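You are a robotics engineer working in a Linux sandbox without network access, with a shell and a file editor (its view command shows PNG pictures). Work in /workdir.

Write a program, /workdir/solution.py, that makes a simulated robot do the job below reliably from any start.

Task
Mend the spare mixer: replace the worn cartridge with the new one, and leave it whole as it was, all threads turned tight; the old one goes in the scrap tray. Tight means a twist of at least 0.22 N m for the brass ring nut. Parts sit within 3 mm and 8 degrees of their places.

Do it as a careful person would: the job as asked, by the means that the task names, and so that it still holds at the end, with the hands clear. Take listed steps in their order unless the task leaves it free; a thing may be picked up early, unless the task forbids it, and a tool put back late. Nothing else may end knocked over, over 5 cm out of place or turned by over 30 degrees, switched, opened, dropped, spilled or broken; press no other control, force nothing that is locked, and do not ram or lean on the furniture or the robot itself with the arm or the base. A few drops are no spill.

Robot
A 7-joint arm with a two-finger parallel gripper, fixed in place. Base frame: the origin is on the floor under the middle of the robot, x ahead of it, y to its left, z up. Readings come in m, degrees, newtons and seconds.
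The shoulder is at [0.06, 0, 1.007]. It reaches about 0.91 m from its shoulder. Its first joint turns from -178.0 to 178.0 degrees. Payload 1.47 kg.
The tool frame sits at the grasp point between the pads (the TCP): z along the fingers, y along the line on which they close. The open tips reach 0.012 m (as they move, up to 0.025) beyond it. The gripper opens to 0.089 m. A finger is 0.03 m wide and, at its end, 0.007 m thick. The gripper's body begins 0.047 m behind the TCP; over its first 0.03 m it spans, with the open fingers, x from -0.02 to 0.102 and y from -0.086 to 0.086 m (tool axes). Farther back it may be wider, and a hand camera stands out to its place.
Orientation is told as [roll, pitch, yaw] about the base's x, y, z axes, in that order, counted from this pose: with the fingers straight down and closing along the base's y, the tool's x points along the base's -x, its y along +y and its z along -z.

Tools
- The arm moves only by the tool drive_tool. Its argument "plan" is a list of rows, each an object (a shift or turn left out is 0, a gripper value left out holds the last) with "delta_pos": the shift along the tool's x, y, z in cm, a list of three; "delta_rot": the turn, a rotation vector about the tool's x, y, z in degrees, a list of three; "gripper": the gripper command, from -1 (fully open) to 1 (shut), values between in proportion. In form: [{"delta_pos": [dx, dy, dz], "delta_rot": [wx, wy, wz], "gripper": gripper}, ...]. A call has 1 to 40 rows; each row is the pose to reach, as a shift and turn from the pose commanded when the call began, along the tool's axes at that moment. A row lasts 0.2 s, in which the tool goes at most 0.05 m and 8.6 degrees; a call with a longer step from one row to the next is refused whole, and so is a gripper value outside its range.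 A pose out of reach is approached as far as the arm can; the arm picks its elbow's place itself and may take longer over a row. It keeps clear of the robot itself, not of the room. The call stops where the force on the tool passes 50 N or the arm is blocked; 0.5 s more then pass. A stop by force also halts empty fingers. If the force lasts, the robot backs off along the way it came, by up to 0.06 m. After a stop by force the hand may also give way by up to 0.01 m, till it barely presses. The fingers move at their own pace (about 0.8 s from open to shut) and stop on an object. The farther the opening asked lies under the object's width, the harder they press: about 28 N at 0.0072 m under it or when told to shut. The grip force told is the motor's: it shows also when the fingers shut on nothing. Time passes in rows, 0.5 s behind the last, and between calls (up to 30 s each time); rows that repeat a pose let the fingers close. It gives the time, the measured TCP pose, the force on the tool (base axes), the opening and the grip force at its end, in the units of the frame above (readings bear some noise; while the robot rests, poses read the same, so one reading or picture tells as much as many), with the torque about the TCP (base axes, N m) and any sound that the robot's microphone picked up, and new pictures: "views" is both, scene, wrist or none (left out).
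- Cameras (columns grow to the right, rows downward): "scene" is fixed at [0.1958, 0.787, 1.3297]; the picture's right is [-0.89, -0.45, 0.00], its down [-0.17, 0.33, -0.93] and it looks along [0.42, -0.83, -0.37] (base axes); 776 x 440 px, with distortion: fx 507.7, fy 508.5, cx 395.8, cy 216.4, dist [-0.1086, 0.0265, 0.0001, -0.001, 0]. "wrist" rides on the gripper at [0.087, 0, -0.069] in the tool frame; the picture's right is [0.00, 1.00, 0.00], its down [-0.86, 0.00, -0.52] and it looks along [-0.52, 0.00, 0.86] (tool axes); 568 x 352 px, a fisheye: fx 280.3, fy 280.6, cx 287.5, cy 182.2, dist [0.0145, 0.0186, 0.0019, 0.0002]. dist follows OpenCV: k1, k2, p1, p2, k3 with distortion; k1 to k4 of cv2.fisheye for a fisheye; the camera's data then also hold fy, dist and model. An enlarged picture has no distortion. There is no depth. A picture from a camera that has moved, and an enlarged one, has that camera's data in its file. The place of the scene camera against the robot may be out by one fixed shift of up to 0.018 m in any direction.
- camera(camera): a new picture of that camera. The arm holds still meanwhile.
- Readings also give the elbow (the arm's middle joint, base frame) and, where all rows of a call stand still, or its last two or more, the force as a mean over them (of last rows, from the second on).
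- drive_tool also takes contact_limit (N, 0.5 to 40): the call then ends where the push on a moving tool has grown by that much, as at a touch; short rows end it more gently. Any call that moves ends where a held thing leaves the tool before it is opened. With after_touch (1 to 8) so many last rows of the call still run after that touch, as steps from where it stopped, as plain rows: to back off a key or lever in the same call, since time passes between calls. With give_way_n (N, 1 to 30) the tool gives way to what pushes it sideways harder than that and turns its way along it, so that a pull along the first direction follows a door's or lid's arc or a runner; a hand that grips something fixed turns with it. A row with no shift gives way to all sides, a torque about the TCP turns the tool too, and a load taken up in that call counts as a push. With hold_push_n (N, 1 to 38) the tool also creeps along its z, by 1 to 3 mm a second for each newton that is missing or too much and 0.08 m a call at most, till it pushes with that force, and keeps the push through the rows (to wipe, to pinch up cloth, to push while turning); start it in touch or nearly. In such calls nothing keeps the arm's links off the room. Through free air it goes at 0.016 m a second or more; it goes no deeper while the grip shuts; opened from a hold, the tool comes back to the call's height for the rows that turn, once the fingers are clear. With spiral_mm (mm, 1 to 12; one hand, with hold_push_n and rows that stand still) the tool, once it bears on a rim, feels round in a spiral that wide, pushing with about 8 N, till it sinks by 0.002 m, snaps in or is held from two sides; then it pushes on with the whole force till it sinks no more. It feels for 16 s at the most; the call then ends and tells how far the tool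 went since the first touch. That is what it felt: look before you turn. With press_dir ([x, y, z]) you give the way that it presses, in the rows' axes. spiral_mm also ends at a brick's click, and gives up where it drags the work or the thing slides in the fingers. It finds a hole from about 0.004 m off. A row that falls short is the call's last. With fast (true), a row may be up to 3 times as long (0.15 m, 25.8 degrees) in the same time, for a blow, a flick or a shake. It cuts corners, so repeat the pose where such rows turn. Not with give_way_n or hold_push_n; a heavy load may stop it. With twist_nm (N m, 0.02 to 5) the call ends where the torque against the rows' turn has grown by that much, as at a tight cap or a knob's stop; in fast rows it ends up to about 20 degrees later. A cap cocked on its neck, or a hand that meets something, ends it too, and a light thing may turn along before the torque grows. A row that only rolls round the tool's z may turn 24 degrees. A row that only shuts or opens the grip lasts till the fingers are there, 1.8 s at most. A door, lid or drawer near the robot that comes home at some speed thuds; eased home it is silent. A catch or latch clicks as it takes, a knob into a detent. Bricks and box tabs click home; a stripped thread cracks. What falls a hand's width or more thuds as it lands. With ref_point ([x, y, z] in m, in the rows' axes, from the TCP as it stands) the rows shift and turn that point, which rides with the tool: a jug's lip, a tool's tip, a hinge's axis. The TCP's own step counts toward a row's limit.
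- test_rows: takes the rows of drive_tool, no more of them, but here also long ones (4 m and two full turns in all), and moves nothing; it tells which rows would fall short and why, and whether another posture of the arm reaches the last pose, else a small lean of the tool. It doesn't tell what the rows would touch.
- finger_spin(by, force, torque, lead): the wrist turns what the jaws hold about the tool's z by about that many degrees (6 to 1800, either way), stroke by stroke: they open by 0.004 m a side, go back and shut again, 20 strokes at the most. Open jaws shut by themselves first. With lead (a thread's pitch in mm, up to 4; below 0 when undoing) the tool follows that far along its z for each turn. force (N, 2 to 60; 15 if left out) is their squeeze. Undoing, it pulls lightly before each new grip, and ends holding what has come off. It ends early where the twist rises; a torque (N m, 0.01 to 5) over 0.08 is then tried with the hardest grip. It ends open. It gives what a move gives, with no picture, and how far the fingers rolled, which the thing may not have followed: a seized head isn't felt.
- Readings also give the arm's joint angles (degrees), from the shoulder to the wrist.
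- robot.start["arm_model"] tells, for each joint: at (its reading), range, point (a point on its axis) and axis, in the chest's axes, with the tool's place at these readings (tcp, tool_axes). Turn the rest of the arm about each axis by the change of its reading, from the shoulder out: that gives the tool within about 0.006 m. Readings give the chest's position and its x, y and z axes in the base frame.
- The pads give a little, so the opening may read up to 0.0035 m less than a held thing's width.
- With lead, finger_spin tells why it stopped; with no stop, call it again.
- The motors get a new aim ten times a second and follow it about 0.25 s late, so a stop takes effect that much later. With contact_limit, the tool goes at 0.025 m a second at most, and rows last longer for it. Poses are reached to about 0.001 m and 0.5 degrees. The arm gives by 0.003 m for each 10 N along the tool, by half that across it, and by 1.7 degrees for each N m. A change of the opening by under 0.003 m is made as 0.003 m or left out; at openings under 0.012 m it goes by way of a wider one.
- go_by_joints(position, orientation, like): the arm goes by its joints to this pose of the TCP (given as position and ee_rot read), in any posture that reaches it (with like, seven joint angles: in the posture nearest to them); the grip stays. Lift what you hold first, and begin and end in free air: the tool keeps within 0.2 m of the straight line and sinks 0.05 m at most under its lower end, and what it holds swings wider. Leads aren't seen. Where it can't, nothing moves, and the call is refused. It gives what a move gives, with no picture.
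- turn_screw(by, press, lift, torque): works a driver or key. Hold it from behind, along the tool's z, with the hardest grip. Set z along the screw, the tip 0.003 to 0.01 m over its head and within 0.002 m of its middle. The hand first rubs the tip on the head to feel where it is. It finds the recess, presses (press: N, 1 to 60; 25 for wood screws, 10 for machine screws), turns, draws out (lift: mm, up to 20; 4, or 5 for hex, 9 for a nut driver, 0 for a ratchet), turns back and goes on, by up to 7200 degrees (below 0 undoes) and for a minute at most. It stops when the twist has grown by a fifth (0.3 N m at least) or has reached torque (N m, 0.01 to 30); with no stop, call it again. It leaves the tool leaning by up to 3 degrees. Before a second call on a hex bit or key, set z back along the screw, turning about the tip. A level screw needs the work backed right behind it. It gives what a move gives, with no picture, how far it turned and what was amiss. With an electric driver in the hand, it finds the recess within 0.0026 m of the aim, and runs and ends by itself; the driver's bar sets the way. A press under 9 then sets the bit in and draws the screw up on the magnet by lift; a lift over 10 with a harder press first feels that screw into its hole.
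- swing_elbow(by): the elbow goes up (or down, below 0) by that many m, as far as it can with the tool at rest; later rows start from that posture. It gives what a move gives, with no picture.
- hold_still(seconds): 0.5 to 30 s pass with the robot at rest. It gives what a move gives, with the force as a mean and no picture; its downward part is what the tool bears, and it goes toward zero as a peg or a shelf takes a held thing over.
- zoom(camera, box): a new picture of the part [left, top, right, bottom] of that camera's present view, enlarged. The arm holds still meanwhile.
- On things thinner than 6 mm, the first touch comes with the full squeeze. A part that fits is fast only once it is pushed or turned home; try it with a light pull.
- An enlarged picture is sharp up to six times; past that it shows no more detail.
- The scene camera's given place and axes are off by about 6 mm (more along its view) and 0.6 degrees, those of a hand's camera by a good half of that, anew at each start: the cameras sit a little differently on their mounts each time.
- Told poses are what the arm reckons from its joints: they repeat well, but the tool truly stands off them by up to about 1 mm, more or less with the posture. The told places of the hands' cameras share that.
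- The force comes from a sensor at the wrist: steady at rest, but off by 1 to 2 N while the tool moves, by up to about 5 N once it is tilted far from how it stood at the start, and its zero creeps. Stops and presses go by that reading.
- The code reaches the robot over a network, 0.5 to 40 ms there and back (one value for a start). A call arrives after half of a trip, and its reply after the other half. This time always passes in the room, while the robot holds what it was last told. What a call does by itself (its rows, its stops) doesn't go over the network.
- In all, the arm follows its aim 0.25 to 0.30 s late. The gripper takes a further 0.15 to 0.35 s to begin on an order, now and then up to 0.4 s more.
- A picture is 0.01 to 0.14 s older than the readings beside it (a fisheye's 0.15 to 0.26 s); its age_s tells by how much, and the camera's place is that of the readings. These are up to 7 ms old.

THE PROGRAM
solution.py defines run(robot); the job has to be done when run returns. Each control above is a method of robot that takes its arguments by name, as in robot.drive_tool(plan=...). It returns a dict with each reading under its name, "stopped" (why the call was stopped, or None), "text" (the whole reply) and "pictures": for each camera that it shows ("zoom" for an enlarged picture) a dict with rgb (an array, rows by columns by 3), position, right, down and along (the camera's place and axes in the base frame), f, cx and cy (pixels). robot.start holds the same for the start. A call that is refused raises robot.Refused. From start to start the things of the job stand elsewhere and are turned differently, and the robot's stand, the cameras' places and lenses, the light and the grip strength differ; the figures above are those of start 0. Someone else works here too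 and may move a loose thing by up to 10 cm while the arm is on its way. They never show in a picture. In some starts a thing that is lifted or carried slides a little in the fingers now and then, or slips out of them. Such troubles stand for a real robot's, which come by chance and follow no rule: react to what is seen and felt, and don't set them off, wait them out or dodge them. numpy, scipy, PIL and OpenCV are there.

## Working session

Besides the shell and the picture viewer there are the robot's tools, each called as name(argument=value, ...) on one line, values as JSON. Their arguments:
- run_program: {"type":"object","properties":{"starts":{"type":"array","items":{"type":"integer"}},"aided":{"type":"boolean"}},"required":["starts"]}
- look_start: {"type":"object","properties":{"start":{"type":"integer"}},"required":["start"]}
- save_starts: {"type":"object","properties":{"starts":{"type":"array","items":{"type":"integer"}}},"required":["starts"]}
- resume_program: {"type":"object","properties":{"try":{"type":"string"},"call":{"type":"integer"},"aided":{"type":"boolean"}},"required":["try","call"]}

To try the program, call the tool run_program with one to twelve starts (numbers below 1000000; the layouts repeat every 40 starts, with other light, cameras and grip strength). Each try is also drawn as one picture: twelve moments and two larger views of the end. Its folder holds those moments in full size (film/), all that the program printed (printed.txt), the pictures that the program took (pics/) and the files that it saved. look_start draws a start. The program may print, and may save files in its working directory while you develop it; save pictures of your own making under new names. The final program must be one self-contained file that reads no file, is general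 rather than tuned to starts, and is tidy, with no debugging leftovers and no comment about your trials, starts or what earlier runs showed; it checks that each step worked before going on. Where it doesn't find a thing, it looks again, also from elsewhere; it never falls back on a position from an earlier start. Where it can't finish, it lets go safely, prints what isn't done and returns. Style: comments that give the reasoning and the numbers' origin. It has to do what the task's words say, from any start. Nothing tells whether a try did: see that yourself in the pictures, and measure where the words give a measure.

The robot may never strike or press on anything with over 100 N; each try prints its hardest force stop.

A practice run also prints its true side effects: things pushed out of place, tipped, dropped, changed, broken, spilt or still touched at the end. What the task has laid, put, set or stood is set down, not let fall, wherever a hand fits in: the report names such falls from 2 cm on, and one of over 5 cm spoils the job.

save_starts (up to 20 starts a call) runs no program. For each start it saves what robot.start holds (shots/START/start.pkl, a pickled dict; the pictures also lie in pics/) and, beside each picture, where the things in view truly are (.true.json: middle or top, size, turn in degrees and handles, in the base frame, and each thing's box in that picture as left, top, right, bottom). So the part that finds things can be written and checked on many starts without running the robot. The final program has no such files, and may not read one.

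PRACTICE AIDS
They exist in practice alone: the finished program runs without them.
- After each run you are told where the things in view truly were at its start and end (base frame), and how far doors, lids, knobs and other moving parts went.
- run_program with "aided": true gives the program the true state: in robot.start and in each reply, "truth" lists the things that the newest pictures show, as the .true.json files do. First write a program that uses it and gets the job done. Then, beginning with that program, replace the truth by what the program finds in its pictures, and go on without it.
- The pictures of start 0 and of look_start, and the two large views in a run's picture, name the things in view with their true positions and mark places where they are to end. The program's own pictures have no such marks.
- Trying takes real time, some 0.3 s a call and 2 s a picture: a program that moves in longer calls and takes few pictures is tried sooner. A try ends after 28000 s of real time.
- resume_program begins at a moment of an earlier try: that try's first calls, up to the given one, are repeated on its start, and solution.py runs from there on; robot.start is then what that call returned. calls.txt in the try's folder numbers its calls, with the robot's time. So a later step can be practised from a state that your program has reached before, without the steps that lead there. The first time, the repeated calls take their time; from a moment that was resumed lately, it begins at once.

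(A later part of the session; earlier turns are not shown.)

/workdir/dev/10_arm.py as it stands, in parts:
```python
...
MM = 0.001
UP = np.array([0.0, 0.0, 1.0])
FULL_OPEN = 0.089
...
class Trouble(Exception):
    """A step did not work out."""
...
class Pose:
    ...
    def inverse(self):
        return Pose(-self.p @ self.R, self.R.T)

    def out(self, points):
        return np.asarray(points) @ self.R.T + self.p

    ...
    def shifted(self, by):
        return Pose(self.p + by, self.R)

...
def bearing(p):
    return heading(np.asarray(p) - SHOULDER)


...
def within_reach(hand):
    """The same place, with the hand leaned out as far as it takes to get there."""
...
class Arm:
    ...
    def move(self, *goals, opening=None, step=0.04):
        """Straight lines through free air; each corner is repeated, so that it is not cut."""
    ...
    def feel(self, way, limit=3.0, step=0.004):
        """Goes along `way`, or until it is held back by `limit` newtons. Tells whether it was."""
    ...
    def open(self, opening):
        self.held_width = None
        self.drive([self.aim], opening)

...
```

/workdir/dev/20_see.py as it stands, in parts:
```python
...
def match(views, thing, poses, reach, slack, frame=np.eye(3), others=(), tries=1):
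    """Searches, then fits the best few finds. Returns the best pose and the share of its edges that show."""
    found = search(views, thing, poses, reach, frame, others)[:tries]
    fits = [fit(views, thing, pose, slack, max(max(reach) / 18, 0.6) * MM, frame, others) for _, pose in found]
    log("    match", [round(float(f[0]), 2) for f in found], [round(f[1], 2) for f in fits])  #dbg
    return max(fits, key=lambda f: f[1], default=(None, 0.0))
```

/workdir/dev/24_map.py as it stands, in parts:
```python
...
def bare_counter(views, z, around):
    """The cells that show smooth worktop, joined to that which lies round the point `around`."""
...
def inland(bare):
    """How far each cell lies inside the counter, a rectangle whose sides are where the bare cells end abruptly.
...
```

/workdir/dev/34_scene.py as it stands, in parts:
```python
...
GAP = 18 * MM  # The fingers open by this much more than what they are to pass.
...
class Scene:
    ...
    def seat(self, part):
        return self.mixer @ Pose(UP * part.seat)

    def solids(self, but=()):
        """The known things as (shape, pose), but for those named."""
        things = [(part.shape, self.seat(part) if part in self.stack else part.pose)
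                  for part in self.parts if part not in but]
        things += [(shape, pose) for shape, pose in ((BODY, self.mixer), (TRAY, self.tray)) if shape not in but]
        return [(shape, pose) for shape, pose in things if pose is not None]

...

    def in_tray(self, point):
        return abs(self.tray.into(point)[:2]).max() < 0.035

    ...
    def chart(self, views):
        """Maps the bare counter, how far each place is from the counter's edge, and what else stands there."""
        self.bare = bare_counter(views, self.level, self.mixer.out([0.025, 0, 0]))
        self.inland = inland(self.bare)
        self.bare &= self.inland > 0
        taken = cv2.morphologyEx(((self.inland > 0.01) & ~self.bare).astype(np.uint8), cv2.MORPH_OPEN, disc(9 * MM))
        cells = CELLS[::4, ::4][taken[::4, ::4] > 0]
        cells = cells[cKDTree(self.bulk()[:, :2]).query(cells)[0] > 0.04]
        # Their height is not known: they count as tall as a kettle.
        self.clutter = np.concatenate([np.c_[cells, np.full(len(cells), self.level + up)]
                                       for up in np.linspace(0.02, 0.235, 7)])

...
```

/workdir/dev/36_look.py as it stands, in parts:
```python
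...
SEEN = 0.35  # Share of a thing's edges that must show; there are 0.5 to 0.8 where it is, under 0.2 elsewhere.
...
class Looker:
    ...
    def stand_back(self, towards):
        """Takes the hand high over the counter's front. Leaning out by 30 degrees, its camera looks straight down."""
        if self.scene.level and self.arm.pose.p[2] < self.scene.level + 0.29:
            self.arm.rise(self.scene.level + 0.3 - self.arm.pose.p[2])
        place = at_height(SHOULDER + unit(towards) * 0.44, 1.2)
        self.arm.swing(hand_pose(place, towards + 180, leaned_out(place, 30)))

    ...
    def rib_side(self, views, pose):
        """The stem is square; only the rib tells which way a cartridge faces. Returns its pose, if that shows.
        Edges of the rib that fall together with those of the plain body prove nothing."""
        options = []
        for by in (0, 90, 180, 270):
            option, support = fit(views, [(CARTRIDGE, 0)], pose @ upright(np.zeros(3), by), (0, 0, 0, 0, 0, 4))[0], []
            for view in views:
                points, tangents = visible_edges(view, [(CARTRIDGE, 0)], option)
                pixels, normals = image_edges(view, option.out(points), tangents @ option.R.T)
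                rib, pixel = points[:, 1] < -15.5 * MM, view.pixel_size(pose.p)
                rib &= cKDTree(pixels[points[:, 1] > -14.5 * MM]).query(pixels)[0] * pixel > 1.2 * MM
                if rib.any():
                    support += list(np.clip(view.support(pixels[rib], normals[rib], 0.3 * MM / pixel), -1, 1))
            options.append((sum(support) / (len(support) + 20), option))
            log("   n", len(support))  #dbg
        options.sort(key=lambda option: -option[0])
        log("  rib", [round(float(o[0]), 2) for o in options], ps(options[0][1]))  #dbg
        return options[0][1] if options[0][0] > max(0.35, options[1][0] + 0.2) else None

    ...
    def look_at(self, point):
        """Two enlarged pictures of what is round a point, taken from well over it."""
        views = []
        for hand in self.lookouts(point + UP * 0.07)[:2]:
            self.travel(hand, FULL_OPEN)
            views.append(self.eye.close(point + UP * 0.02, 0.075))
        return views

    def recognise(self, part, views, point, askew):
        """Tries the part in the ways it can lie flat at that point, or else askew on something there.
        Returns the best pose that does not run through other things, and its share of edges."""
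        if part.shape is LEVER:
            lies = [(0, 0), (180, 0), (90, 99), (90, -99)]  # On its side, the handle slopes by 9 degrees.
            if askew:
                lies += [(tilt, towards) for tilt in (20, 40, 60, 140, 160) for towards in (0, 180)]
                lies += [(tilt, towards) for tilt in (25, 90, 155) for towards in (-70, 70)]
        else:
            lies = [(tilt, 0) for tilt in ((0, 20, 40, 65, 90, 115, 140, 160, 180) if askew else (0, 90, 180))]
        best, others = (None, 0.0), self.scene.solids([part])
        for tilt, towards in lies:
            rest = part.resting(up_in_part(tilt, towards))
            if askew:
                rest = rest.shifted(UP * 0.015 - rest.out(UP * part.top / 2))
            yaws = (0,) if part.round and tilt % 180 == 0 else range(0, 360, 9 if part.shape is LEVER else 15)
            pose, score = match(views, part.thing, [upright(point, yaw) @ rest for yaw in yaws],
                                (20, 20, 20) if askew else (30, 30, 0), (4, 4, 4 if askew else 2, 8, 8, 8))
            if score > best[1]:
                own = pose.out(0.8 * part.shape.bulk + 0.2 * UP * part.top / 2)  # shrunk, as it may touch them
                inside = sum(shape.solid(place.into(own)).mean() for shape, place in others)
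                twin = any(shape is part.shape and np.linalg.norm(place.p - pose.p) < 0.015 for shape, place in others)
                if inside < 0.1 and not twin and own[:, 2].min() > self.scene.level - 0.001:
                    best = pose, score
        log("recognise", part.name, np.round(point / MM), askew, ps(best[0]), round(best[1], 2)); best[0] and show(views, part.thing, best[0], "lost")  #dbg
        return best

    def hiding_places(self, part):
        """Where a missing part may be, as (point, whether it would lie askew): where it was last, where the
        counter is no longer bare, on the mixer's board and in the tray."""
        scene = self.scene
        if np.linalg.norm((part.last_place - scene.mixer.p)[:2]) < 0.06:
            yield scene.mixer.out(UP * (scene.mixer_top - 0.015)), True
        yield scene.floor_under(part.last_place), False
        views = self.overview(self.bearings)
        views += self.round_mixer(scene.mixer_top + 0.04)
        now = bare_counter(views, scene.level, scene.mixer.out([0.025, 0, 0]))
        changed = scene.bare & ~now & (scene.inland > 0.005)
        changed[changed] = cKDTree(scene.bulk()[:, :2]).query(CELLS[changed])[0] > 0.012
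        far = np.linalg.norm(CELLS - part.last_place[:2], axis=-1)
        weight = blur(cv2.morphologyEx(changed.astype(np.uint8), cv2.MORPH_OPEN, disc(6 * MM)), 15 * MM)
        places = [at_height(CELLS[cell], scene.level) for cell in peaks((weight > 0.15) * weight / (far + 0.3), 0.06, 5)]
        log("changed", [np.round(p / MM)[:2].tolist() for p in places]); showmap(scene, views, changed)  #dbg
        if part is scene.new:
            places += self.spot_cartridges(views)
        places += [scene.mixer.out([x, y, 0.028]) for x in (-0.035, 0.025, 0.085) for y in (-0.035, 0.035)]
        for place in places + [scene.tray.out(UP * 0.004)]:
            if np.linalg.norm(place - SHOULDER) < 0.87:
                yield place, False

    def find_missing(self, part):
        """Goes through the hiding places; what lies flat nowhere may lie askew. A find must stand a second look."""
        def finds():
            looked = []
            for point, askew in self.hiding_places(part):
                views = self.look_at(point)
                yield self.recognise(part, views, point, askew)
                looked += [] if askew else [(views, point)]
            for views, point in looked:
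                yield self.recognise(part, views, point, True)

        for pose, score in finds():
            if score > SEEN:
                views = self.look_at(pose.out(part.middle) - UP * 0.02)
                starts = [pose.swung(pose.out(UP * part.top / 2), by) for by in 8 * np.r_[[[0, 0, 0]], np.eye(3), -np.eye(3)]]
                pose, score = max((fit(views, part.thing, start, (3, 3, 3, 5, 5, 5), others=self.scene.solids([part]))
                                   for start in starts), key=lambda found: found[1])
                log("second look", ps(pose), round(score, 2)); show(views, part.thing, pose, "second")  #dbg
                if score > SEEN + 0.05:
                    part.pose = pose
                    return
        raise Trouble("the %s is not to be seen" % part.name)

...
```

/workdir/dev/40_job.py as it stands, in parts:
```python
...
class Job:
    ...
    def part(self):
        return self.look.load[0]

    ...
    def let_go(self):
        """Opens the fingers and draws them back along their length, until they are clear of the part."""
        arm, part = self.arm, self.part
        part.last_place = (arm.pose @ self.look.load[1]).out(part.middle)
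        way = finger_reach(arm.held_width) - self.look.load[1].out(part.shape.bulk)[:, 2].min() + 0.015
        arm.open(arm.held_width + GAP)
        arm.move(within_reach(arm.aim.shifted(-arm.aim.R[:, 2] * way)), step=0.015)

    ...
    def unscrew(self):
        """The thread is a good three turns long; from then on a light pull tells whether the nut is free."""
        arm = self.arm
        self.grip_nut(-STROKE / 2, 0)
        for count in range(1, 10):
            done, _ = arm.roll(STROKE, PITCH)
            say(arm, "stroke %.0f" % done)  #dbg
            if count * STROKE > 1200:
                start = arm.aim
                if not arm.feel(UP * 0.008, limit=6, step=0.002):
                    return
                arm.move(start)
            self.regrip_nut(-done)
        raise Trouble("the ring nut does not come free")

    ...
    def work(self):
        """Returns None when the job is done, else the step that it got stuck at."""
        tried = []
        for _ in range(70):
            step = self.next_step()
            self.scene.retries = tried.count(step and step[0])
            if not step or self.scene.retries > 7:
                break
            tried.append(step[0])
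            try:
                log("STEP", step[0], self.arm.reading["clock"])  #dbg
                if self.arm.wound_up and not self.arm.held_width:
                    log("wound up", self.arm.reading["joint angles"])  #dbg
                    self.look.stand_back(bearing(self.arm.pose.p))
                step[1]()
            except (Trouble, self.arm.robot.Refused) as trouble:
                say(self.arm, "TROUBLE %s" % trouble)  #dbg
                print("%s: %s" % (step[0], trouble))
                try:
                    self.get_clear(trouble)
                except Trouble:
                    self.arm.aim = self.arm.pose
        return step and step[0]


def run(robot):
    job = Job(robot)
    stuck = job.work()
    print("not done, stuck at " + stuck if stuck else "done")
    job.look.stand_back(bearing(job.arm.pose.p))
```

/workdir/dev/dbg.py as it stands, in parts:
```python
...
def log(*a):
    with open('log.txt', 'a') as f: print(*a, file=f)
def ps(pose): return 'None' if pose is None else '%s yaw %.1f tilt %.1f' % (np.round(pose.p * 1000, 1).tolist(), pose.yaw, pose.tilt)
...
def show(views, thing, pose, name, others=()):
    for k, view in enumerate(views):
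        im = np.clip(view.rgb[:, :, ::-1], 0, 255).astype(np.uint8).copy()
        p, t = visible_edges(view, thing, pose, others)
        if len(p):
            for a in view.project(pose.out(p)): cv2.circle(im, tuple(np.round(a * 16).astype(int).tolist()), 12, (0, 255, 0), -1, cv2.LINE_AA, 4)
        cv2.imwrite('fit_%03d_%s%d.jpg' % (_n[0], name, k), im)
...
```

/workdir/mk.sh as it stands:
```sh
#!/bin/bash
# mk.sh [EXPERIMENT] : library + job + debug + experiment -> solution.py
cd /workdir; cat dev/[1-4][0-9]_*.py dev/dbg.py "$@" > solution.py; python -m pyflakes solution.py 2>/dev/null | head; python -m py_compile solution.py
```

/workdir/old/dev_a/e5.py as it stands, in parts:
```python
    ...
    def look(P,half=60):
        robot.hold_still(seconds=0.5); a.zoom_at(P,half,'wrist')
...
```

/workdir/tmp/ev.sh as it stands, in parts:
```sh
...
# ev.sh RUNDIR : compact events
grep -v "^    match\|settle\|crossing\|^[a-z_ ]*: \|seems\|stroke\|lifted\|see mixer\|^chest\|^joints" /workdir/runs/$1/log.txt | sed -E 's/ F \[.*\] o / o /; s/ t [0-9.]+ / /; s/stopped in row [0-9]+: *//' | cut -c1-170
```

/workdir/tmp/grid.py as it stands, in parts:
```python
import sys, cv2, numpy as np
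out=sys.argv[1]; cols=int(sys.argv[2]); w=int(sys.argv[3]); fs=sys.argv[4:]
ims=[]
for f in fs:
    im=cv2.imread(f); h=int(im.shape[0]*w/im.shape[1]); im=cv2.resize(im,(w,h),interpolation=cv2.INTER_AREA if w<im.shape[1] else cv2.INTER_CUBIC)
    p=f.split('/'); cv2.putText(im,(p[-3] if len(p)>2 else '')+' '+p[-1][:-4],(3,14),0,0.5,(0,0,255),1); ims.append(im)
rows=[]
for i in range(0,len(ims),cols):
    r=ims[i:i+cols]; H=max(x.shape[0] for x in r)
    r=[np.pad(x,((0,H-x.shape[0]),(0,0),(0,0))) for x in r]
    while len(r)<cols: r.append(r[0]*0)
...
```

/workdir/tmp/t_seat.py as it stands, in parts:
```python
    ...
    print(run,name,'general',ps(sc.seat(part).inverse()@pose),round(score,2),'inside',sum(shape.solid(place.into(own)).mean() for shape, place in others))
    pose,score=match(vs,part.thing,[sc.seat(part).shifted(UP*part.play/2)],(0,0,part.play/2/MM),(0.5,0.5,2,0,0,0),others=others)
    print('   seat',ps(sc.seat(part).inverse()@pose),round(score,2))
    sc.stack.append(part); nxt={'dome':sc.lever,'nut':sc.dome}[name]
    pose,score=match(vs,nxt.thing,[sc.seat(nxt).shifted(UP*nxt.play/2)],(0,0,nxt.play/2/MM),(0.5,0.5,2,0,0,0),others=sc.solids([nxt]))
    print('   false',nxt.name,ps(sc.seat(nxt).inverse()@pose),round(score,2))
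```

```bash
cd /workdir && python - <<'E'
p='dev/36_look.py'; s=open(p).read()
s=s.replace('''            log("   n", len(support))  #dbg\n''','')
s=s.replace("if inside < 0.1 and not twin","if inside < 0.25 and not twin")
s=s.replace('''    def hiding_places(self, part):
''','''    def on_its_seat(self, part):
        """Whether a part that was lost over the mixer has fallen straight onto it, as most do."""
        scene = self.scene
        views = self.look_at(scene.seat(part).out(UP * part.top))
        pose, score = match(views, part.thing, [scene.seat(part).shifted(UP * part.play / 2)], (3, 3, part.play / 2 / MM),
                            (1, 1, 2, 0, 0, 0), others=scene.solids([part]))
        log("on seat", part.name, ps(scene.seat(part).inverse() @ pose), round(score, 2)); show(views, part.thing, pose, "seat")  #dbg
        return score > SEEN + 0.1 and pose.p[2] < scene.level + part.seat + part.play

    def hiding_places(self, part):
''')
s=s.replace('''        if np.linalg.norm((part.last_place - scene.mixer.p)[:2]) < 0.06:
            yield scene.mixer.out(UP * (scene.mixer_top - 0.015)), True
''','''        if scene.off_axis(part.last_place) < 0.06:
            yield scene.mixer.out(UP * ((part.seat + scene.mixer_top + part.top) / 2 - 0.01)), True
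''')
s=s.replace('''        for pose, score in finds():
            if score > SEEN:
''','''        if self.scene.off_axis(part.last_place) < 0.025 and self.on_its_seat(part):
            self.scene.stack.append(part)
            return
        for pose, score in finds():
            if score > SEEN:
''')
open(p,'w').write(s)
p='dev/34_scene.py'; s=open(p).read()
s=s.replace('''    def in_tray(self, point):
''','''    def off_axis(self, point):
        return np.linalg.norm((point - self.mixer.p)[:2])

    def in_tray(self, point):
''')
s=s.replace('''        self.bare = bare_counter(views, self.level, self.mixer.out([0.025, 0, 0]))
        self.inland = inland(self.bare)
        self.bare &= self.inland > 0
''','''        bare = bare_counter(views, self.level, self.mixer.out([0.025, 0, 0]))
        if not bare.any():
            raise Trouble("no bare counter is to be seen")
        self.inland = inland(bare)
        self.bare = bare & (self.inland > 0)
''')
open(p,'w').write(s)
p='dev/40_job.py'; s=open(p).read()
s=s.replace('''        arm = self.arm
        arm.aim = arm.pose
        if isinstance(trouble, Dropped):
            self.part.last_place = arm.pose.p
        if arm.held_width and self.part in self.scene.stack:
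            self.let_go()
        elif not arm.held_width:
            arm.open(min(FULL_OPEN, max(arm.opening, self.part.width if self.look.load else 0) + GAP))
            arm.move(within_reach(arm.aim.shifted(-arm.aim.R[:, 2] * 0.04)), step=0.015)
''','''        arm, stack = self.arm, self.scene.stack
        arm.aim = arm.pose
        if isinstance(trouble, Dropped):
            self.part.last_place = arm.pose.p
        if arm.held_width and self.part in stack:
            self.let_go()
        elif not arm.held_width:
            arm.open(min(FULL_OPEN, max(arm.opening, self.part.width if self.look.load else 0) + GAP))
            arm.move(within_reach(arm.aim.shifted(-arm.aim.R[:, 2] * 0.04)), step=0.015)
        if self.scene.retries == 2 and self.scrapped and stack and not stack[-1].home:
            stack[-1].last_place = self.scene.mixer.p  # It may not be there at all: it is to be looked for.
            stack.pop()
''')
s=s.replace('''        return step and step[0]

''','''        return step and step[0]

    def withdraw(self):
        """Lowers what the fingers may still hold until it bears, lets go, and takes the hand clear."""
        try:
            if self.arm.held_width:
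                self.arm.feel(-UP * 0.35, step=0.01)
                self.let_go()
            self.look.stand_back(bearing(self.arm.pose.p))
        except (Trouble, self.arm.robot.Refused) as trouble:
            print("taking the hand clear: %s" % trouble)

''')
s=s.replace('''    print("not done, stuck at " + stuck if stuck else "done")
    job.look.stand_back(bearing(job.arm.pose.p))''','''    job.withdraw()
    print("not done, stuck at " + stuck if stuck else "done")''')
open(p,'w').write(s)
p='dev/e5.py'; s=open(p).read()
s=s.replace("job.look.stand_back(bearing(job.arm.pose.p))","job.withdraw()")
open(p,'w').write(s)
E
./mk.sh; sed -i 's/(0,0,part.play\/2\/MM),(0.5,0.5,2,0,0,0)/(3,3,part.play\/2\/MM),(1,1,2,0,0,0)/; s/(0,0,nxt.play\/2\/MM),(0.5,0.5,2,0,0,0)/(3,3,nxt.play\/2\/MM),(1,1,2,0,0,0)/' tmp/t_seat.py; cd tmp; python t_seat.py | grep -v "^    match"
```

```text
040_start105 dome general [-0.2, -0.1, 12.7] yaw 111.9 tilt 3.3 0.26 inside 0.20610687022900764
   seat [0.0, -0.1, 1.3] yaw -0.0 tilt 0.0 0.68
   false lever [2.6, 3.1, -0.4] yaw -0.0 tilt 0.0 0.15
040_start107 nut general [-0.6, 6.7, 15.6] yaw 29.4 tilt 5.8 0.26 inside 0.10476190476190476
   seat [0.1, 0.2, 4.7] yaw 0.0 tilt 0.0 0.73
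   false dome [-2.6, -1.4, -0.8] yaw 0.0 tilt 0.0 0.21
040_start109 dome general [-0.1, 0.0, 14.5] yaw 77.9 tilt 0.4 0.24 inside 0.21755725190839695
   seat [-0.3, 0.3, 0.8] yaw 0.0 tilt 0.0 0.69
   false lever [3.6, 1.5, 0.5] yaw 0.0 tilt 0.0 0.14
```

```bash
cd /workdir && ./mk.sh dev/e5.py
```

```text
(no output)
```

run_program(starts=[111,112,113,114,115,116,117,118])

```text
start 111: the program ran to its end; ended at 1789 s after 970 calls; force stops 0; side effects: none; picture: runs/041_start111/film.png
truly, at the start (base frame, m): spare mixer middle [0.562, -0.194, 0.928], turned -129.0 degrees; new cartridge middle [0.488, 0.007, 0.897], turned 49.0 degrees; chrome dome middle [0.596, -0.152, 0.994], turned -129.0 degrees; mixer lever middle [0.575, -0.178, 1.032], turned -129.0 degrees; mixer scrap top [0.595, 0.023, 0.869], turned -49.0 degrees
truly, at the end (base frame, m): spare mixer middle [0.593, -0.207, 0.928], turned -93.0 degrees; new cartridge middle [0.593, -0.153, 1.002], turned -98.0 degrees; chrome dome middle [0.595, -0.153, 0.994], turned -93.0 degrees; mixer lever middle [0.657, -0.32, 0.878], turned -89.0 degrees; worn cartridge middle [0.596, 0.025, 0.901], turned 170.0 degrees; mixer scrap top [0.596, 0.024, 0.869], turned -50.0 degrees; water bottle cap middle [0.78, -0.29, 1.075], turned -90.0 degrees; scrap tray middle [0.596, 0.024, 0.876], turned -50.0 degrees; water bottle middle [0.78, -0.29, 0.971], turned -90.0 degrees
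truly, parts that move: kettle switch turns from 0 (shut) to 14 (open) degrees: 0 at the start, 0 to 0 on the way, 0 at the end; kettle lid turns from 0 (shut) to 82 (open) degrees: -0 at the start, -0 to -0 on the way, -0 at the end; kitchen scale tare button slides from 0 (shut) to 2 (open) mm: -0 at the start, -0 to -0 on the way, -0 at the end; store cupboard door turns from 0 (shut) to 100 (open) degrees: 0 at the start, 0 to 0 on the way, 0 at the end
taking off the lever: dropped
taking off the ring nut: dropped
putting on the new cartridge: the new cartridge does not go into its place
putting on the new cartridge: dropped
standing up the new cartridge: it left the fingers
standing up the new cartridge: dropped
standing up the new cartridge: it left the fingers
putting on the new cartridge: dropped
putting on the new cartridge: the new cartridge does not go into its place
putting on the lever: the fingers cannot get at the lever
putting on the lever: the fingers cannot get at the lever
putting on the lever: the fingers cannot get at the lever
putting on the lever: the fingers cannot get at the lever
putting on the lever: the fingers cannot get at the lever
putting on the lever: the fingers cannot get at the lever
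putting on the lever: the fingers cannot get at the lever
putting on the lever: the fingers cannot get at the lever
not done, stuck at finding the lever

start 112: the program ran to its end; ended at 610 s after 312 calls; force stops 0; side effects: mixer worn was dropped, not set down; picture: runs/041_start112/film.png
truly, at the start (base frame, m): spare mixer middle [0.549, 0.051, 0.928], turned -85.0 degrees; new cartridge middle [0.709, 0.08, 0.897], turned -101.0 degrees; chrome dome middle [0.545, 0.105, 0.994], turned -85.0 degrees; mixer lever middle [0.548, 0.071, 1.032], turned -85.0 degrees; mixer scrap top [0.627, 0.273, 0.869], turned -104.0 degrees
truly, at the end (base frame, m): spare mixer middle [0.549, 0.051, 0.928], turned -85.0 degrees; new cartridge middle [0.709, 0.08, 0.897], turned -101.0 degrees; brass ring nut middle [0.514, 0.254, 0.88], turned -17.0 degrees; chrome dome middle [0.599, -0.23, 0.889], turned -120.0 degrees; mixer lever middle [0.608, -0.124, 0.878], turned -180.0 degrees; worn cartridge middle [0.539, 0.22, 0.879], turned 102.0 degrees; mixer scrap top [0.627, 0.273, 0.869], turned -104.0 degrees; scrap tray middle [0.627, 0.273, 0.876], turned -104.0 degrees
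truly, parts that move: kettle switch turns from 0 (shut) to 14 (open) degrees: 0 at the start, 0 to 0 on the way, 0 at the end; kitchen scale tare button slides from 0 (shut) to 2 (open) mm: -0 at the start, -0 to -0 on the way, -0 at the end
taking off the dome: dropped
taking off the ring nut: dropped
taking off the worn cartridge: dropped
standing up the worn cartridge: the fingers cannot get at the worn cartridge
standing up the worn cartridge: the fingers cannot get at the worn cartridge
standing up the worn cartridge: the fingers cannot get at the worn cartridge
standing up the worn cartridge: the fingers cannot get at the worn cartridge
standing up the worn cartridge: the fingers cannot get at the worn cartridge
standing up the worn cartridge: the fingers cannot get at the worn cartridge
standing up the worn cartridge: the fingers cannot get at the worn cartridge
standing up the worn cartridge: the fingers cannot get at the worn cartridge
not done, stuck at finding the worn cartridge

start 113: the program ran to its end; ended at 631 s after 376 calls; force stops 0; side effects: none; picture: runs/041_start113/film.png
truly, at the start (base frame, m): spare mixer middle [0.692, -0.125, 0.928], turned -87.0 degrees; new cartridge middle [0.489, 0.081, 0.897], turned -4.0 degrees; chrome dome middle [0.689, -0.071, 0.994], turned -87.0 degrees; mixer lever middle [0.691, -0.104, 1.032], turned -87.0 degrees; mixer scrap top [0.598, 0.222, 0.869], turned 25.0 degrees; scrap tray middle [0.598, 0.222, 0.876], turned 25.0 degrees
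truly, at the end (base frame, m): spare mixer middle [0.692, -0.125, 0.928], turned -87.0 degrees; chrome dome middle [0.689, -0.071, 0.994], turned -88.0 degrees; mixer lever middle [0.69, -0.104, 1.032], turned -88.0 degrees; worn cartridge middle [0.597, 0.222, 0.901], turned -100.0 degrees; mixer scrap top [0.598, 0.222, 0.869], turned 25.0 degrees; scrap tray middle [0.598, 0.222, 0.876], turned 25.0 degrees; milk pan lid middle [0.82, 0.226, 0.957], turned -90.0 degrees
truly, parts that move: kettle switch turns from 0 (shut) to 14 (open) degrees: 0 at the start, 0 to 0 on the way, 0 at the end; kettle lid turns from 0 (shut) to 82 (open) degrees: -0 at the start, -0 to -0 on the way, -0 at the end; kitchen scale tare button slides from 0 (shut) to 2 (open) mm: -0 at the start, -0 to -0 on the way, -0 at the end; store cupboard door turns from 0 (shut) to 100 (open) degrees: 0 at the start, 0 to 0 on the way, 0 at the end
taking off the dome: dropped
done

start 114: the program ran to its end; ended at 934 s after 521 calls; force stops 0; side effects: none; picture: runs/041_start114/film.png
truly, at the start (base frame, m): spare mixer middle [0.612, -0.164, 0.928], turned -103.0 degrees; new cartridge middle [0.514, 0.111, 0.897], turned -77.0 degrees; chrome dome middle [0.624, -0.111, 0.994], turned -103.0 degrees; mixer lever middle [0.617, -0.144, 1.032], turned -103.0 degrees; mixer scrap top [0.661, 0.066, 0.869], turned 61.0 degrees
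truly, at the end (base frame, m): spare mixer middle [0.612, -0.164, 0.928], turned -103.0 degrees; chrome dome middle [0.624, -0.111, 0.994], turned 110.0 degrees; mixer lever middle [0.616, -0.144, 1.032], turned -104.0 degrees; worn cartridge middle [0.662, 0.067, 0.901], turned 139.0 degrees; mixer scrap top [0.661, 0.066, 0.869], turned 61.0 degrees; scrap tray middle [0.661, 0.066, 0.876], turned 61.0 degrees; milk pan lid middle [0.82, 0.176, 0.957], turned -90.0 degrees
truly, parts that move: kettle switch turns from 0 (shut) to 14 (open) degrees: 0 at the start, 0 to 0 on the way, 0 at the end; kettle lid turns from 0 (shut) to 82 (open) degrees: -0 at the start, -0 to -0 on the way, -0 at the end; kitchen scale tare button slides from 0 (shut) to 2 (open) mm: -0 at the start, -0 to -0 on the way, -0 at the end; store cupboard door turns from 0 (shut) to 100 (open) degrees: 0 at the start, 0 to 0 on the way, 0 at the end
putting on the ring nut: dropped
putting on the ring nut: dropped
standing up the ring nut: dropped
putting on the ring nut: dropped
putting on the dome: dropped
done

start 115: the program ran to its end; ended at 1191 s after 655 calls; force stops 0; side effects: mixer worn was dropped, not set down; picture: runs/041_start115/film.png
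truly, at the start (base frame, m): spare mixer middle [0.666, -0.151, 0.928], turned -101.0 degrees; new cartridge middle [0.589, 0.206, 0.897], turned -150.0 degrees; chrome dome middle [0.677, -0.098, 0.994], turned -101.0 degrees; mixer lever middle [0.67, -0.131, 1.032], turned -101.0 degrees; mixer scrap top [0.688, 0.099, 0.869], turned -109.0 degrees
truly, at the end (base frame, m): spare mixer middle [0.702, -0.147, 0.928], turned -58.0 degrees; new cartridge middle [0.565, -0.209, 0.882], turned 137.0 degrees; brass ring nut middle [0.577, 0.105, 0.88], turned -58.0 degrees; chrome dome middle [0.579, -0.295, 0.889], turned 121.0 degrees; mixer lever middle [0.579, -0.012, 0.878], turned -89.0 degrees; worn cartridge middle [0.68, 0.12, 0.889], turned 9.0 degrees; mixer scrap top [0.688, 0.099, 0.869], turned -110.0 degrees; water bottle cap middle [0.88, -0.24, 1.075], turned -90.0 degrees
truly, parts that move: kettle switch turns from 0 (shut) to 14 (open) degrees: 0 at the start, 0 to 0 on the way, 0 at the end; kettle lid turns from 0 (shut) to 82 (open) degrees: -0 at the start, -0 to -0 on the way, -0 at the end; kitchen scale tare button slides from 0 (shut) to 2 (open) mm: -0 at the start, -0 to -0 on the way, -0 at the end
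taking off the ring nut: dropped
taking off the ring nut: dropped
taking off the worn cartridge: dropped
putting on the new cartridge: the new cartridge does not go into its place
putting on the new cartridge: the new cartridge does not go into its place
putting on the new cartridge: the new cartridge does not go into its place
putting on the new cartridge: dropped
putting on the new cartridge: dropped
standing up the new cartridge: the fingers cannot get at the new cartridge
standing up the new cartridge: the fingers cannot get at the new cartridge
standing up the new cartridge: the fingers cannot get at the new cartridge
standing up the new cartridge: the fingers cannot get at the new cartridge
standing up the new cartridge: the fingers cannot get at the new cartridge
standing up the new cartridge: the fingers cannot get at the new cartridge
standing up the new cartridge: the fingers cannot get at the new cartridge
not done, stuck at finding the new cartridge

start 116: the program ran to its end; ended at 1460 s after 723 calls; force stops 0; side effects: none; picture: runs/041_start116/film.png
truly, at the start (base frame, m): spare mixer middle [0.635, 0.012, 0.928], turned -77.0 degrees; new cartridge middle [0.512, 0.054, 0.897], turned -177.0 degrees; chrome dome middle [0.623, 0.065, 0.994], turned -77.0 degrees; mixer lever middle [0.631, 0.032, 1.032], turned -77.0 degrees; mixer scrap top [0.64, 0.25, 0.869], turned -90.0 degrees
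truly, at the end (base frame, m): spare mixer middle [0.635, 0.012, 0.928], turned -77.0 degrees; new cartridge middle [0.622, 0.064, 1.002], turned -77.0 degrees; chrome dome middle [0.623, 0.065, 0.994], turned -77.0 degrees; mixer lever middle [0.574, -0.17, 0.919], turned -150.0 degrees; worn cartridge middle [0.642, 0.25, 0.901], turned 60.0 degrees; mixer scrap top [0.64, 0.25, 0.869], turned -90.0 degrees; scrap tray middle [0.64, 0.25, 0.876], turned -90.0 degrees; milk pan lid middle [0.82, 0.276, 0.957], turned -90.0 degrees
truly, parts that move: kettle switch turns from 0 (shut) to 14 (open) degrees: 0 at the start, 0 to 0 on the way, 0 at the end; kettle lid turns from 0 (shut) to 82 (open) degrees: -0 at the start, -0 to -0 on the way, -0 at the end; kitchen scale tare button slides from 0 (shut) to 2 (open) mm: -0 at the start, -0 to -0 on the way, -0 at the end; store cupboard door turns from 0 (shut) to 100 (open) degrees: 0 at the start, 0 to 0 on the way, 0 at the end
putting on the lever: dropped
putting on the lever: dropped
standing up the lever: dropped
finding the lever: the lever is not to be seen
finding the lever: the lever is not to be seen
not done, stuck at finding the lever

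start 117: the program ran to its end; ended at 1300 s after 636 calls; force stops 0; side effects: none; picture: runs/041_start117/film.png
truly, at the start (base frame, m): spare mixer middle [0.591, -0.071, 0.928], turned -90.0 degrees; new cartridge middle [0.578, 0.149, 0.897], turned -171.0 degrees; chrome dome middle [0.591, -0.017, 0.994], turned -90.0 degrees; mixer lever middle [0.591, -0.051, 1.032], turned -90.0 degrees; mixer scrap top [0.509, 0.271, 0.869], turned 60.0 degrees
truly, at the end (base frame, m): spare mixer middle [0.591, -0.071, 0.928], turned -89.0 degrees; new cartridge middle [0.589, -0.017, 1.002], turned -89.0 degrees; brass ring nut middle [0.568, -0.304, 0.88], turned 89.0 degrees; chrome dome middle [0.537, -0.209, 0.889], turned -146.0 degrees; mixer lever middle [0.6, -0.306, 0.878], turned -90.0 degrees; worn cartridge middle [0.507, 0.269, 0.901], turned -60.0 degrees; mixer scrap top [0.509, 0.271, 0.869], turned 60.0 degrees; water bottle cap middle [0.83, -0.14, 1.075], turned -90.0 degrees
truly, parts that move: kettle switch turns from 0 (shut) to 14 (open) degrees: 0 at the start, 0 to 0 on the way, 0 at the end; kitchen scale tare button slides from 0 (shut) to 2 (open) mm: -0 at the start, -0 to -0 on the way, -0 at the end; kettle lid turns from 0 (shut) to 82 (open) degrees: -0 at the start, -0 to -0 on the way, -0 at the end; dishwasher door turns from 0 (shut) to 88 (open) degrees: -0 at the start, -0 to -0 on the way, -0 at the end
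taking off the lever: dropped
taking off the dome: dropped
taking off the ring nut: dropped
standing up the ring nut: it left the fingers
putting on the ring nut: the ring nut does not stand where it did
standing up the ring nut: the fingers cannot get at the ring nut
standing up the ring nut: the fingers cannot get at the ring nut
standing up the ring nut: the fingers cannot get at the ring nut
standing up the ring nut: the fingers cannot get at the ring nut
standing up the ring nut: the fingers cannot get at the ring nut
standing up the ring nut: the fingers cannot get at the ring nut
not done, stuck at finding the ring nut

start 118: the program ran to its end; ended at 1878 s after 741 calls; force stops 0; side effects: none; picture: runs/041_start118/film.png
truly, at the start (base frame, m): spare mixer middle [0.62, -0.038, 0.928], turned -89.0 degrees; new cartridge middle [0.529, 0.141, 0.897], turned 175.0 degrees; chrome dome middle [0.618, 0.016, 0.994], turned -89.0 degrees; mixer lever middle [0.619, -0.018, 1.032], turned -89.0 degrees; mixer scrap top [0.628, 0.176, 0.869], turned 162.0 degrees
truly, at the end (base frame, m): spare mixer middle [0.62, -0.038, 0.928], turned -89.0 degrees; new cartridge middle [0.529, 0.141, 0.897], turned 175.0 degrees; chrome dome middle [0.618, 0.016, 0.994], turned -89.0 degrees; mixer lever middle [0.454, 0.002, 0.864], turned 146.0 degrees; worn cartridge middle [0.617, 0.016, 1.002], turned -89.0 degrees; mixer scrap top [0.628, 0.176, 0.869], turned 162.0 degrees; scrap tray middle [0.628, 0.176, 0.876], turned 162.0 degrees; milk pan lid middle [0.82, 0.276, 0.957], turned -90.0 degrees
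truly, parts that move: kettle switch turns from 0 (shut) to 14 (open) degrees: 0 at the start, 0 to 0 on the way, 0 at the end; kettle lid turns from 0 (shut) to 82 (open) degrees: -0 at the start, -0 to -0 on the way, -0 at the end; kitchen scale tare button slides from 0 (shut) to 2 (open) mm: -0 at the start, -0 to -0 on the way, -0 at the end
taking off the lever: dropped
standing up the lever: it left the fingers
finding the lever: the lever is not to be seen
finding the lever: the lever is not to be seen
finding the lever: the lever is not to be seen
finding the lever: the lever is not to be seen
finding the lever: the lever is not to be seen
finding the lever: the lever is not to be seen
finding the lever: the lever is not to be seen
not done, stuck at finding the lever
```

```bash
cd /workdir && for s in 111 115; do echo == $s; grep -v "^    match\|crossing\|lifted" runs/041_start$s/log.txt | sed -E 's/ t [0-9.]+ / /; s/stopped in row [0-9]+: *//' | cut -c1-190 | awk '/touched/{print} /putting on the new/{f=1} f' | head -36; done
```

```text
== 111
touched -4.4 [595.2, -152.4, 865.3] yaw -128.7 tilt 0.0 0.63 [ 3.46 -0.95  4.4 ] [ 0.08  0.04 -0.03]
STEP putting on the new cartridge 397.5
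see new cartridge [486.0, 7.1, 865.3] yaw 48.1 tilt 0.0 0.67
  rib [0.44, 0.17, 0.0, 0.0] [486.0, 7.1, 865.3] yaw 48.5 tilt 0.0
   grip new cartridge [485.9, 7.1, 934.5] F [0.1, 0.0, 0.1] M [0.02, 0.02, 0.03] o 0.0092 27.6   J [6, -6, -6, 129, 0, 57, -48]
see mixer [595.1, -153.9, 865.3] yaw -129.8 tilt 0.0 0.43
see held new cartridge [0.3 0.2 3.6] [-0.  -0.1  0. ] 0.72
  settle [-0.2 -0.2 -0. ] [-0.2 -0.1  0.1]
   lowered to 19.2 [595.2, -153.2, 1062.3] F [0.0, -0.3, 0.4] M [0.05, 0.05, 0.03] o 0.0088 27.3 J [-3, 17, -16, 81, 4, 83, 111]
   pushed to 19.2 [595.2, -153.4, 1062.3] F [-0.7, -0.2, 5.8] M [0.12, 0.14, 0.04] o 0.0088 28.0   J [-3, 16, -16, 81, 4, 83, 111]
see mixer [594.9, -153.8, 865.3] yaw -128.6 tilt 0.0 0.43
see held new cartridge [0.  0.1 0.1] [0. 0. 0.] 0.73
  settle [ 0.1 -0.1  0. ] [-0.2 -0.2 -0.1]
   lowered to 19.5 [595.0, -153.5, 1062.6] F [0.2, -0.2, 0.7] M [0.06, 0.09, 0.02] o 0.0088 27.9 J [-3, 16, -16, 81, 4, 83, 109]
   pushed to 19.4 [595.1, -153.7, 1062.5] F [-0.4, 0.1, 5.9] M [0.11, 0.19, 0.03] o 0.0088 27.8   J [-3, 16, -16, 81, 4, 83, 109]
see mixer [595.0, -153.8, 865.3] yaw -127.8 tilt 0.0 0.43
see held new cartridge [ 0.  0. -0.] [-0.  0.  0.] 0.73
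  settle [0.  0.2 0. ] [ 0.  -0.  -0.2]
   lowered to 19.4 [595.4, -153.9, 1062.5] F [0.2, -0.1, 0.1] M [0.04, 0.05, 0.02] o 0.0088 27.8 J [-3, 16, -16, 81, 4, 83, 109]
   pushed to 19.0 [596.8, -152.3, 1062.1] F [-2.9, -1.0, 6.1] M [0.08, 0.23, 0.02] o 0.0092 27.6   J [-2, 17, -16, 81, 4, 83, 110]
see mixer [595.0, -153.8, 865.3] yaw -126.4 tilt 0.0 0.44
see held new cartridge [ 0.3  0.3 -0.3] [-0.   0.1 -0. ] 0.71
  settle [ 0.2 -0.2 -0.4] [0.3 0.3 0.2]
   lowered to 19.7 [595.6, -153.5, 1062.5] F [0.1, -0.1, 0.5] M [0.05, 0.04, 0.01] o 0.0088 28.3 J [-3, 16, -16, 82, 4, 82, 108]
   pushed to 19.5 [596.4, -153.6, 1062.3] F [0.5, 1.6, 5.0] M [0.26, 0.07, -0.02] o 0.0092 27.5   J [-3, 16, -16, 82, 4, 82, 106]
   TROUBLE the new cartridge does not go into its place [595.6, -155.1, 1081.0] F [0.4, -0.2, -0.4] M [0.05, 0.06, 0.01] o 0.0092 27.7   J [-3, 17, -16, 77, 4, 86, 106]
STEP setting down the new cartridge 511.4
   set down new cartridge, off by 0.4 [703.5, -82.4, 938.2] F [0.2, -0.2, 0.6] M [0.04, 0.04, 0.01] o 0.0092 27.7 J [-9, 38, 2, 68, -1, 74, -7]
STEP putting on the new cartridge 523.5
see new cartridge [705.4, -82.0, 865.3] yaw 1.7 tilt 0.0 0.65
  rib [0.51, 0.0, 0.0, -0.06] [705.4, -82.0, 865.3] yaw 0.9 tilt 0.0
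   grip new cartridge [705.3, -81.6, 934.9] F [0.2, -0.1, 0.2] M [0.03, 0.03, 0.01] o 0.0092 28.2   J [-9, 39, 2, 68, -2, 74, -8]
see mixer [595.1, -153.8, 865.3] yaw -126.1 tilt 0.0 0.45
see held new cartridge [ 0.   0.  -0.3] [-0.  -0.1  0. ] 0.7
  settle [-0.1  0.2  0.8] [-0.4  0.   0.3]
   lowered to 19.1 [595.5, -153.9, 1058.7] F [0.1, -0.1, 0.1] M [0.06, 0.04, 0.01] o 0.0092 27.7 J [-2, 17, -18, 81, 6, 83, 106]
== 115
touched 0.7 [676.6, -98.1, 865.4] yaw -101.4 tilt 0.0 0.62 [-2.92 -0.06 -0.66] [-0.5   0.29  0.17]
STEP putting on the new cartridge 384.3
see new cartridge [589.3, 204.3, 865.4] yaw 32.3 tilt 0.0 0.58
  rib [0.54, 0.0, -0.01, -0.04] [589.3, 204.3, 865.4] yaw -149.2 tilt 0.0
   grip new cartridge [589.5, 203.6, 935.4] F [-0.1, -0.2, 0.5] M [0.04, -0.01, -0.01] o 0.0093 28.5   J [22, 20, -2, 96, 1, 64, 80]
see mixer [674.1, -100.5, 865.4] yaw -102.3 tilt 0.0 0.5
see held new cartridge [-0.1  0.   0.6] [ 0.   0.2 -0. ] 0.68
  settle [-0.1  0.1  0. ] [ 0.   0.2 -0.1]
   lowered to 18.4 [675.1, -100.7, 1059.4] F [-0.3, -0.3, 0.7] M [0.02, -0.03, -0.01] o 0.0093 27.7 J [-7, 34, -4, 54, 2, 92, 2]
   pushed to 18.4 [675.2, -100.8, 1059.4] F [-0.9, 0.4, 5.6] M [0.09, 0.13, -0.02] o 0.0093 27.6   J [-7, 34, -4, 54, 2, 92, 2]
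see mixer [674.0, -100.5, 865.4] yaw -102.5 tilt 0.0 0.5
see held new cartridge [-0.2  0.   0.3] [-0.  0. -0.] 0.67
  settle [-0.4  0.2  0.3] [ 0.  -0.4 -0.3]
   lowered to 18.0 [675.5, -101.2, 1059.3] F [-0.1, -0.2, 0.7] M [0.03, -0.03, 0.0] o 0.0093 27.6 J [-7, 35, -4, 53, 2, 93, 2]
   pushed to 18.1 [675.3, -101.2, 1059.4] F [0.2, -0.4, 6.0] M [0.06, 0.05, -0.01] o 0.0093 27.5   J [-7, 35, -4, 54, 2, 92, 2]
see mixer [673.9, -100.6, 865.4] yaw -102.7 tilt 0.0 0.51
see held new cartridge [ 0.2  0.  -0.6] [ 0.  -0.3  0. ] 0.72
  settle [-0.3 -0.1 -0. ] [0.  0.2 0.1]
   lowered to 18.7 [674.5, -100.4, 1059.4] F [-0.2, 0.0, 0.3] M [-0.01, 0.01, -0.01] o 0.0087 27.5 J [-7, 33, -4, 56, 2, 91, 3]
   pushed to 18.6 [675.5, -99.3, 1059.3] F [-2.6, -0.5, 6.0] M [0.04, 0.2, 0.01] o 0.0087 27.8   J [-7, 34, -4, 55, 2, 91, 4]
see mixer [674.0, -100.3, 865.4] yaw -102.7 tilt 0.0 0.51
see held new cartridge [-0.5  0.1  0.3] [-0.  -0.3 -0. ] 0.72
  settle [ 0.1 -0.  -0. ] [-0.1  0.1  0.1]
   lowered to 18.5 [674.3, -100.2, 1059.5] F [-0.6, -0.2, 0.3] M [0.03, -0.06, 0.0] o 0.0087 28.1 J [-7, 33, -4, 56, 2, 91, 3]
   pushed to 18.3 [672.2, -101.1, 1059.3] F [3.3, -2.6, 5.7] M [-0.05, -0.16, 0.03] o 0.0093 27.7   J [-7, 31, -4, 60, 2, 88, 4]
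   TROUBLE the new cartridge does not go into its place [671.3, -99.4, 1078.2] F [-0.6, -0.5, -0.3] M [0.06, -0.1, -0.01] o 0.0093 28.3   J [-7, 34, -4, 51, 2, 94, 3]
STEP setting down the new cartridge 498.8
   set down new cartridge, off by -0.6 [601.1, -377.6, 935.4] F [0.4, -0.3, 0.2] M [-0.02, -0.03, 0.01] o 0.0093 27.2 J [-29, 41, -10, 64, 7, 75, -8]
STEP putting on the new cartridge 509.2
see new cartridge [599.8, -377.1, 865.4] yaw -116.4 tilt 0.0 0.73
  rib [0.12, 0.02, 0.0, 0.0] [599.8, -377.1, 865.4] yaw -26.6 tilt 0.0
see new cartridge [600.0, -377.1, 865.4] yaw -119.5 tilt 0.0 0.68
  rib [0.61, 0.12, 0.01, -0.17] [600.0, -377.1, 865.4] yaw -119.5 tilt 0.0
   grip new cartridge [599.6, -377.1, 934.5] F [-0.3, 0.0, 0.1] M [-0.02, -0.05, 0.0] o 0.0093 28.2   J [-29, 41, -9, 64, 6, 76, -8]
see mixer [673.9, -100.2, 865.4] yaw -102.6 tilt 0.0 0.5
see held new cartridge [-0.4 -0.   0.8] [-0.   0.4  0. ] 0.66
```

```bash
cd /workdir && for s in 111 115; do echo == $s; grep "see mixer\|STEP\|touched\|FAKE" runs/041_start$s/log.txt | cut -c1-100 | head -22; ls runs/041_start$s | grep mixer0 | tr '\n' ' '; done
```

```text
== 111
STEP finding the things 0.0
touched -4.4 [595.2, -152.4, 865.3] yaw -128.7 tilt 0.0 0.63 [ 3.46 -0.95  4.4 ] [ 0.08  0.04 -0.03]
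STEP taking off the lever 51.7
see mixer [595.3, -152.4, 865.3] yaw -128.7 tilt 0.0 0.64
FAKE DROP lever [ 579. -214.  221.] from axis 64
STEP finding the lever 79.7
STEP taking off the dome 161.8
see mixer [595.3, -152.2, 865.3] yaw -128.6 tilt 0.0 0.61
STEP taking off the ring nut 197.3
see mixer [595.3, -152.3, 865.3] yaw -128.4 tilt 0.0 0.67
FAKE DROP ring nut [ 595. -152.  221.] from axis 0
STEP finding the ring nut 262.9
STEP taking off the ring nut 273.2
see mixer [596.8, -150.8, 865.3] yaw -128.2 tilt 0.0 0.45
STEP taking off the worn cartridge 358.3
see mixer [595.6, -153.8, 865.3] yaw -129.3 tilt 0.0 0.43
STEP putting on the new cartridge 397.5
see mixer [595.1, -153.9, 865.3] yaw -129.8 tilt 0.0 0.43
see mixer [594.9, -153.8, 865.3] yaw -128.6 tilt 0.0 0.43
see mixer [595.0, -153.8, 865.3] yaw -127.8 tilt 0.0 0.43
see mixer [595.0, -153.8, 865.3] yaw -126.4 tilt 0.0 0.44
STEP setting down the new cartridge 511.4
fit_013_mixer0.jpg fit_028_mixer0.jpg fit_030_mixer0.jpg fit_034_mixer0.jpg fit_036_mixer0.jpg fit_040_mixer0.jpg fit_043_mixer0.jpg fit_046_mixer0.jpg fit_049_mixer0.jpg fit_053_mixer0.jpg fit_056_mixer0.jpg fit_059_mixer0.jpg fit_062_mixer0.jpg fit_098_mixer0.jpg fit_101_mixer0.jpg fit_104_mixer0.jpg fit_114_mixer0.jpg fit_117_mixer0.jpg fit_120_mixer0.jpg fit_123_mixer0.jpg fit_127_mixer0.jpg fit_130_mixer0.jpg fit_133_mixer0.jpg fit_136_mixer0.jpg fit_139_mixer0.jpg fit_142_mixer0.jpg fit_145_mixer0.jpg fit_148_mixer0.jpg fit_151_mixer0.jpg == 115
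STEP finding the things 0.0
touched 0.7 [676.6, -98.1, 865.4] yaw -101.4 tilt 0.0 0.62 [-2.92 -0.06 -0.66] [-0.5   0.29  0.17]
STEP taking off the lever 52.9
see mixer [676.7, -98.0, 865.4] yaw -101.4 tilt 0.0 0.64
STEP taking off the dome 81.0
see mixer [676.6, -98.0, 865.4] yaw -101.5 tilt 0.0 0.61
STEP taking off the ring nut 118.9
see mixer [676.6, -98.1, 865.4] yaw -101.4 tilt 0.0 0.71
FAKE DROP ring nut [676. -98. 160.] from axis 1
STEP finding the ring nut 181.1
STEP taking off the ring nut 191.9
see mixer [676.4, -98.0, 865.4] yaw -101.5 tilt 0.0 0.57
FAKE DROP ring nut [676. -98. 159.] from axis 0
STEP finding the ring nut 267.7
STEP standing up the ring nut 304.0
STEP taking off the worn cartridge 332.4
see mixer [674.0, -100.2, 865.4] yaw -102.3 tilt 0.0 0.43
FAKE DROP worn cartridge [690.  97. 220.] from axis 198
STEP finding the worn cartridge 356.3
STEP standing up the worn cartridge 384.3
STEP putting on the new cartridge 384.3
see mixer [674.1, -100.5, 865.4] yaw -102.3 tilt 0.0 0.5
fit_013_mixer0.jpg fit_015_mixer0.jpg fit_017_mixer0.jpg fit_021_mixer0.jpg fit_029_mixer0.jpg fit_036_mixer0.jpg fit_039_mixer0.jpg fit_042_mixer0.jpg fit_045_mixer0.jpg fit_050_mixer0.jpg fit_053_mixer0.jpg fit_056_mixer0.jpg fit_059_mixer0.jpg fit_063_mixer0.jpg fit_066_mixer0.jpg fit_069_mixer0.jpg fit_072_mixer0.jpg fit_077_mixer0.jpg fit_080_mixer0.jpg fit_083_mixer0.jpg 
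```

```bash
cd /workdir && python tmp/grid.py tmp/g.jpg 4 400 runs/041_start111/fit_03[46]_mixer0.jpg runs/041_start111/fit_04[09]_mixer0.jpg runs/041_start115/fit_02[19]_mixer0.jpg runs/041_start115/fit_03[69]_mixer0.jpg
```

```text
(no output)
```

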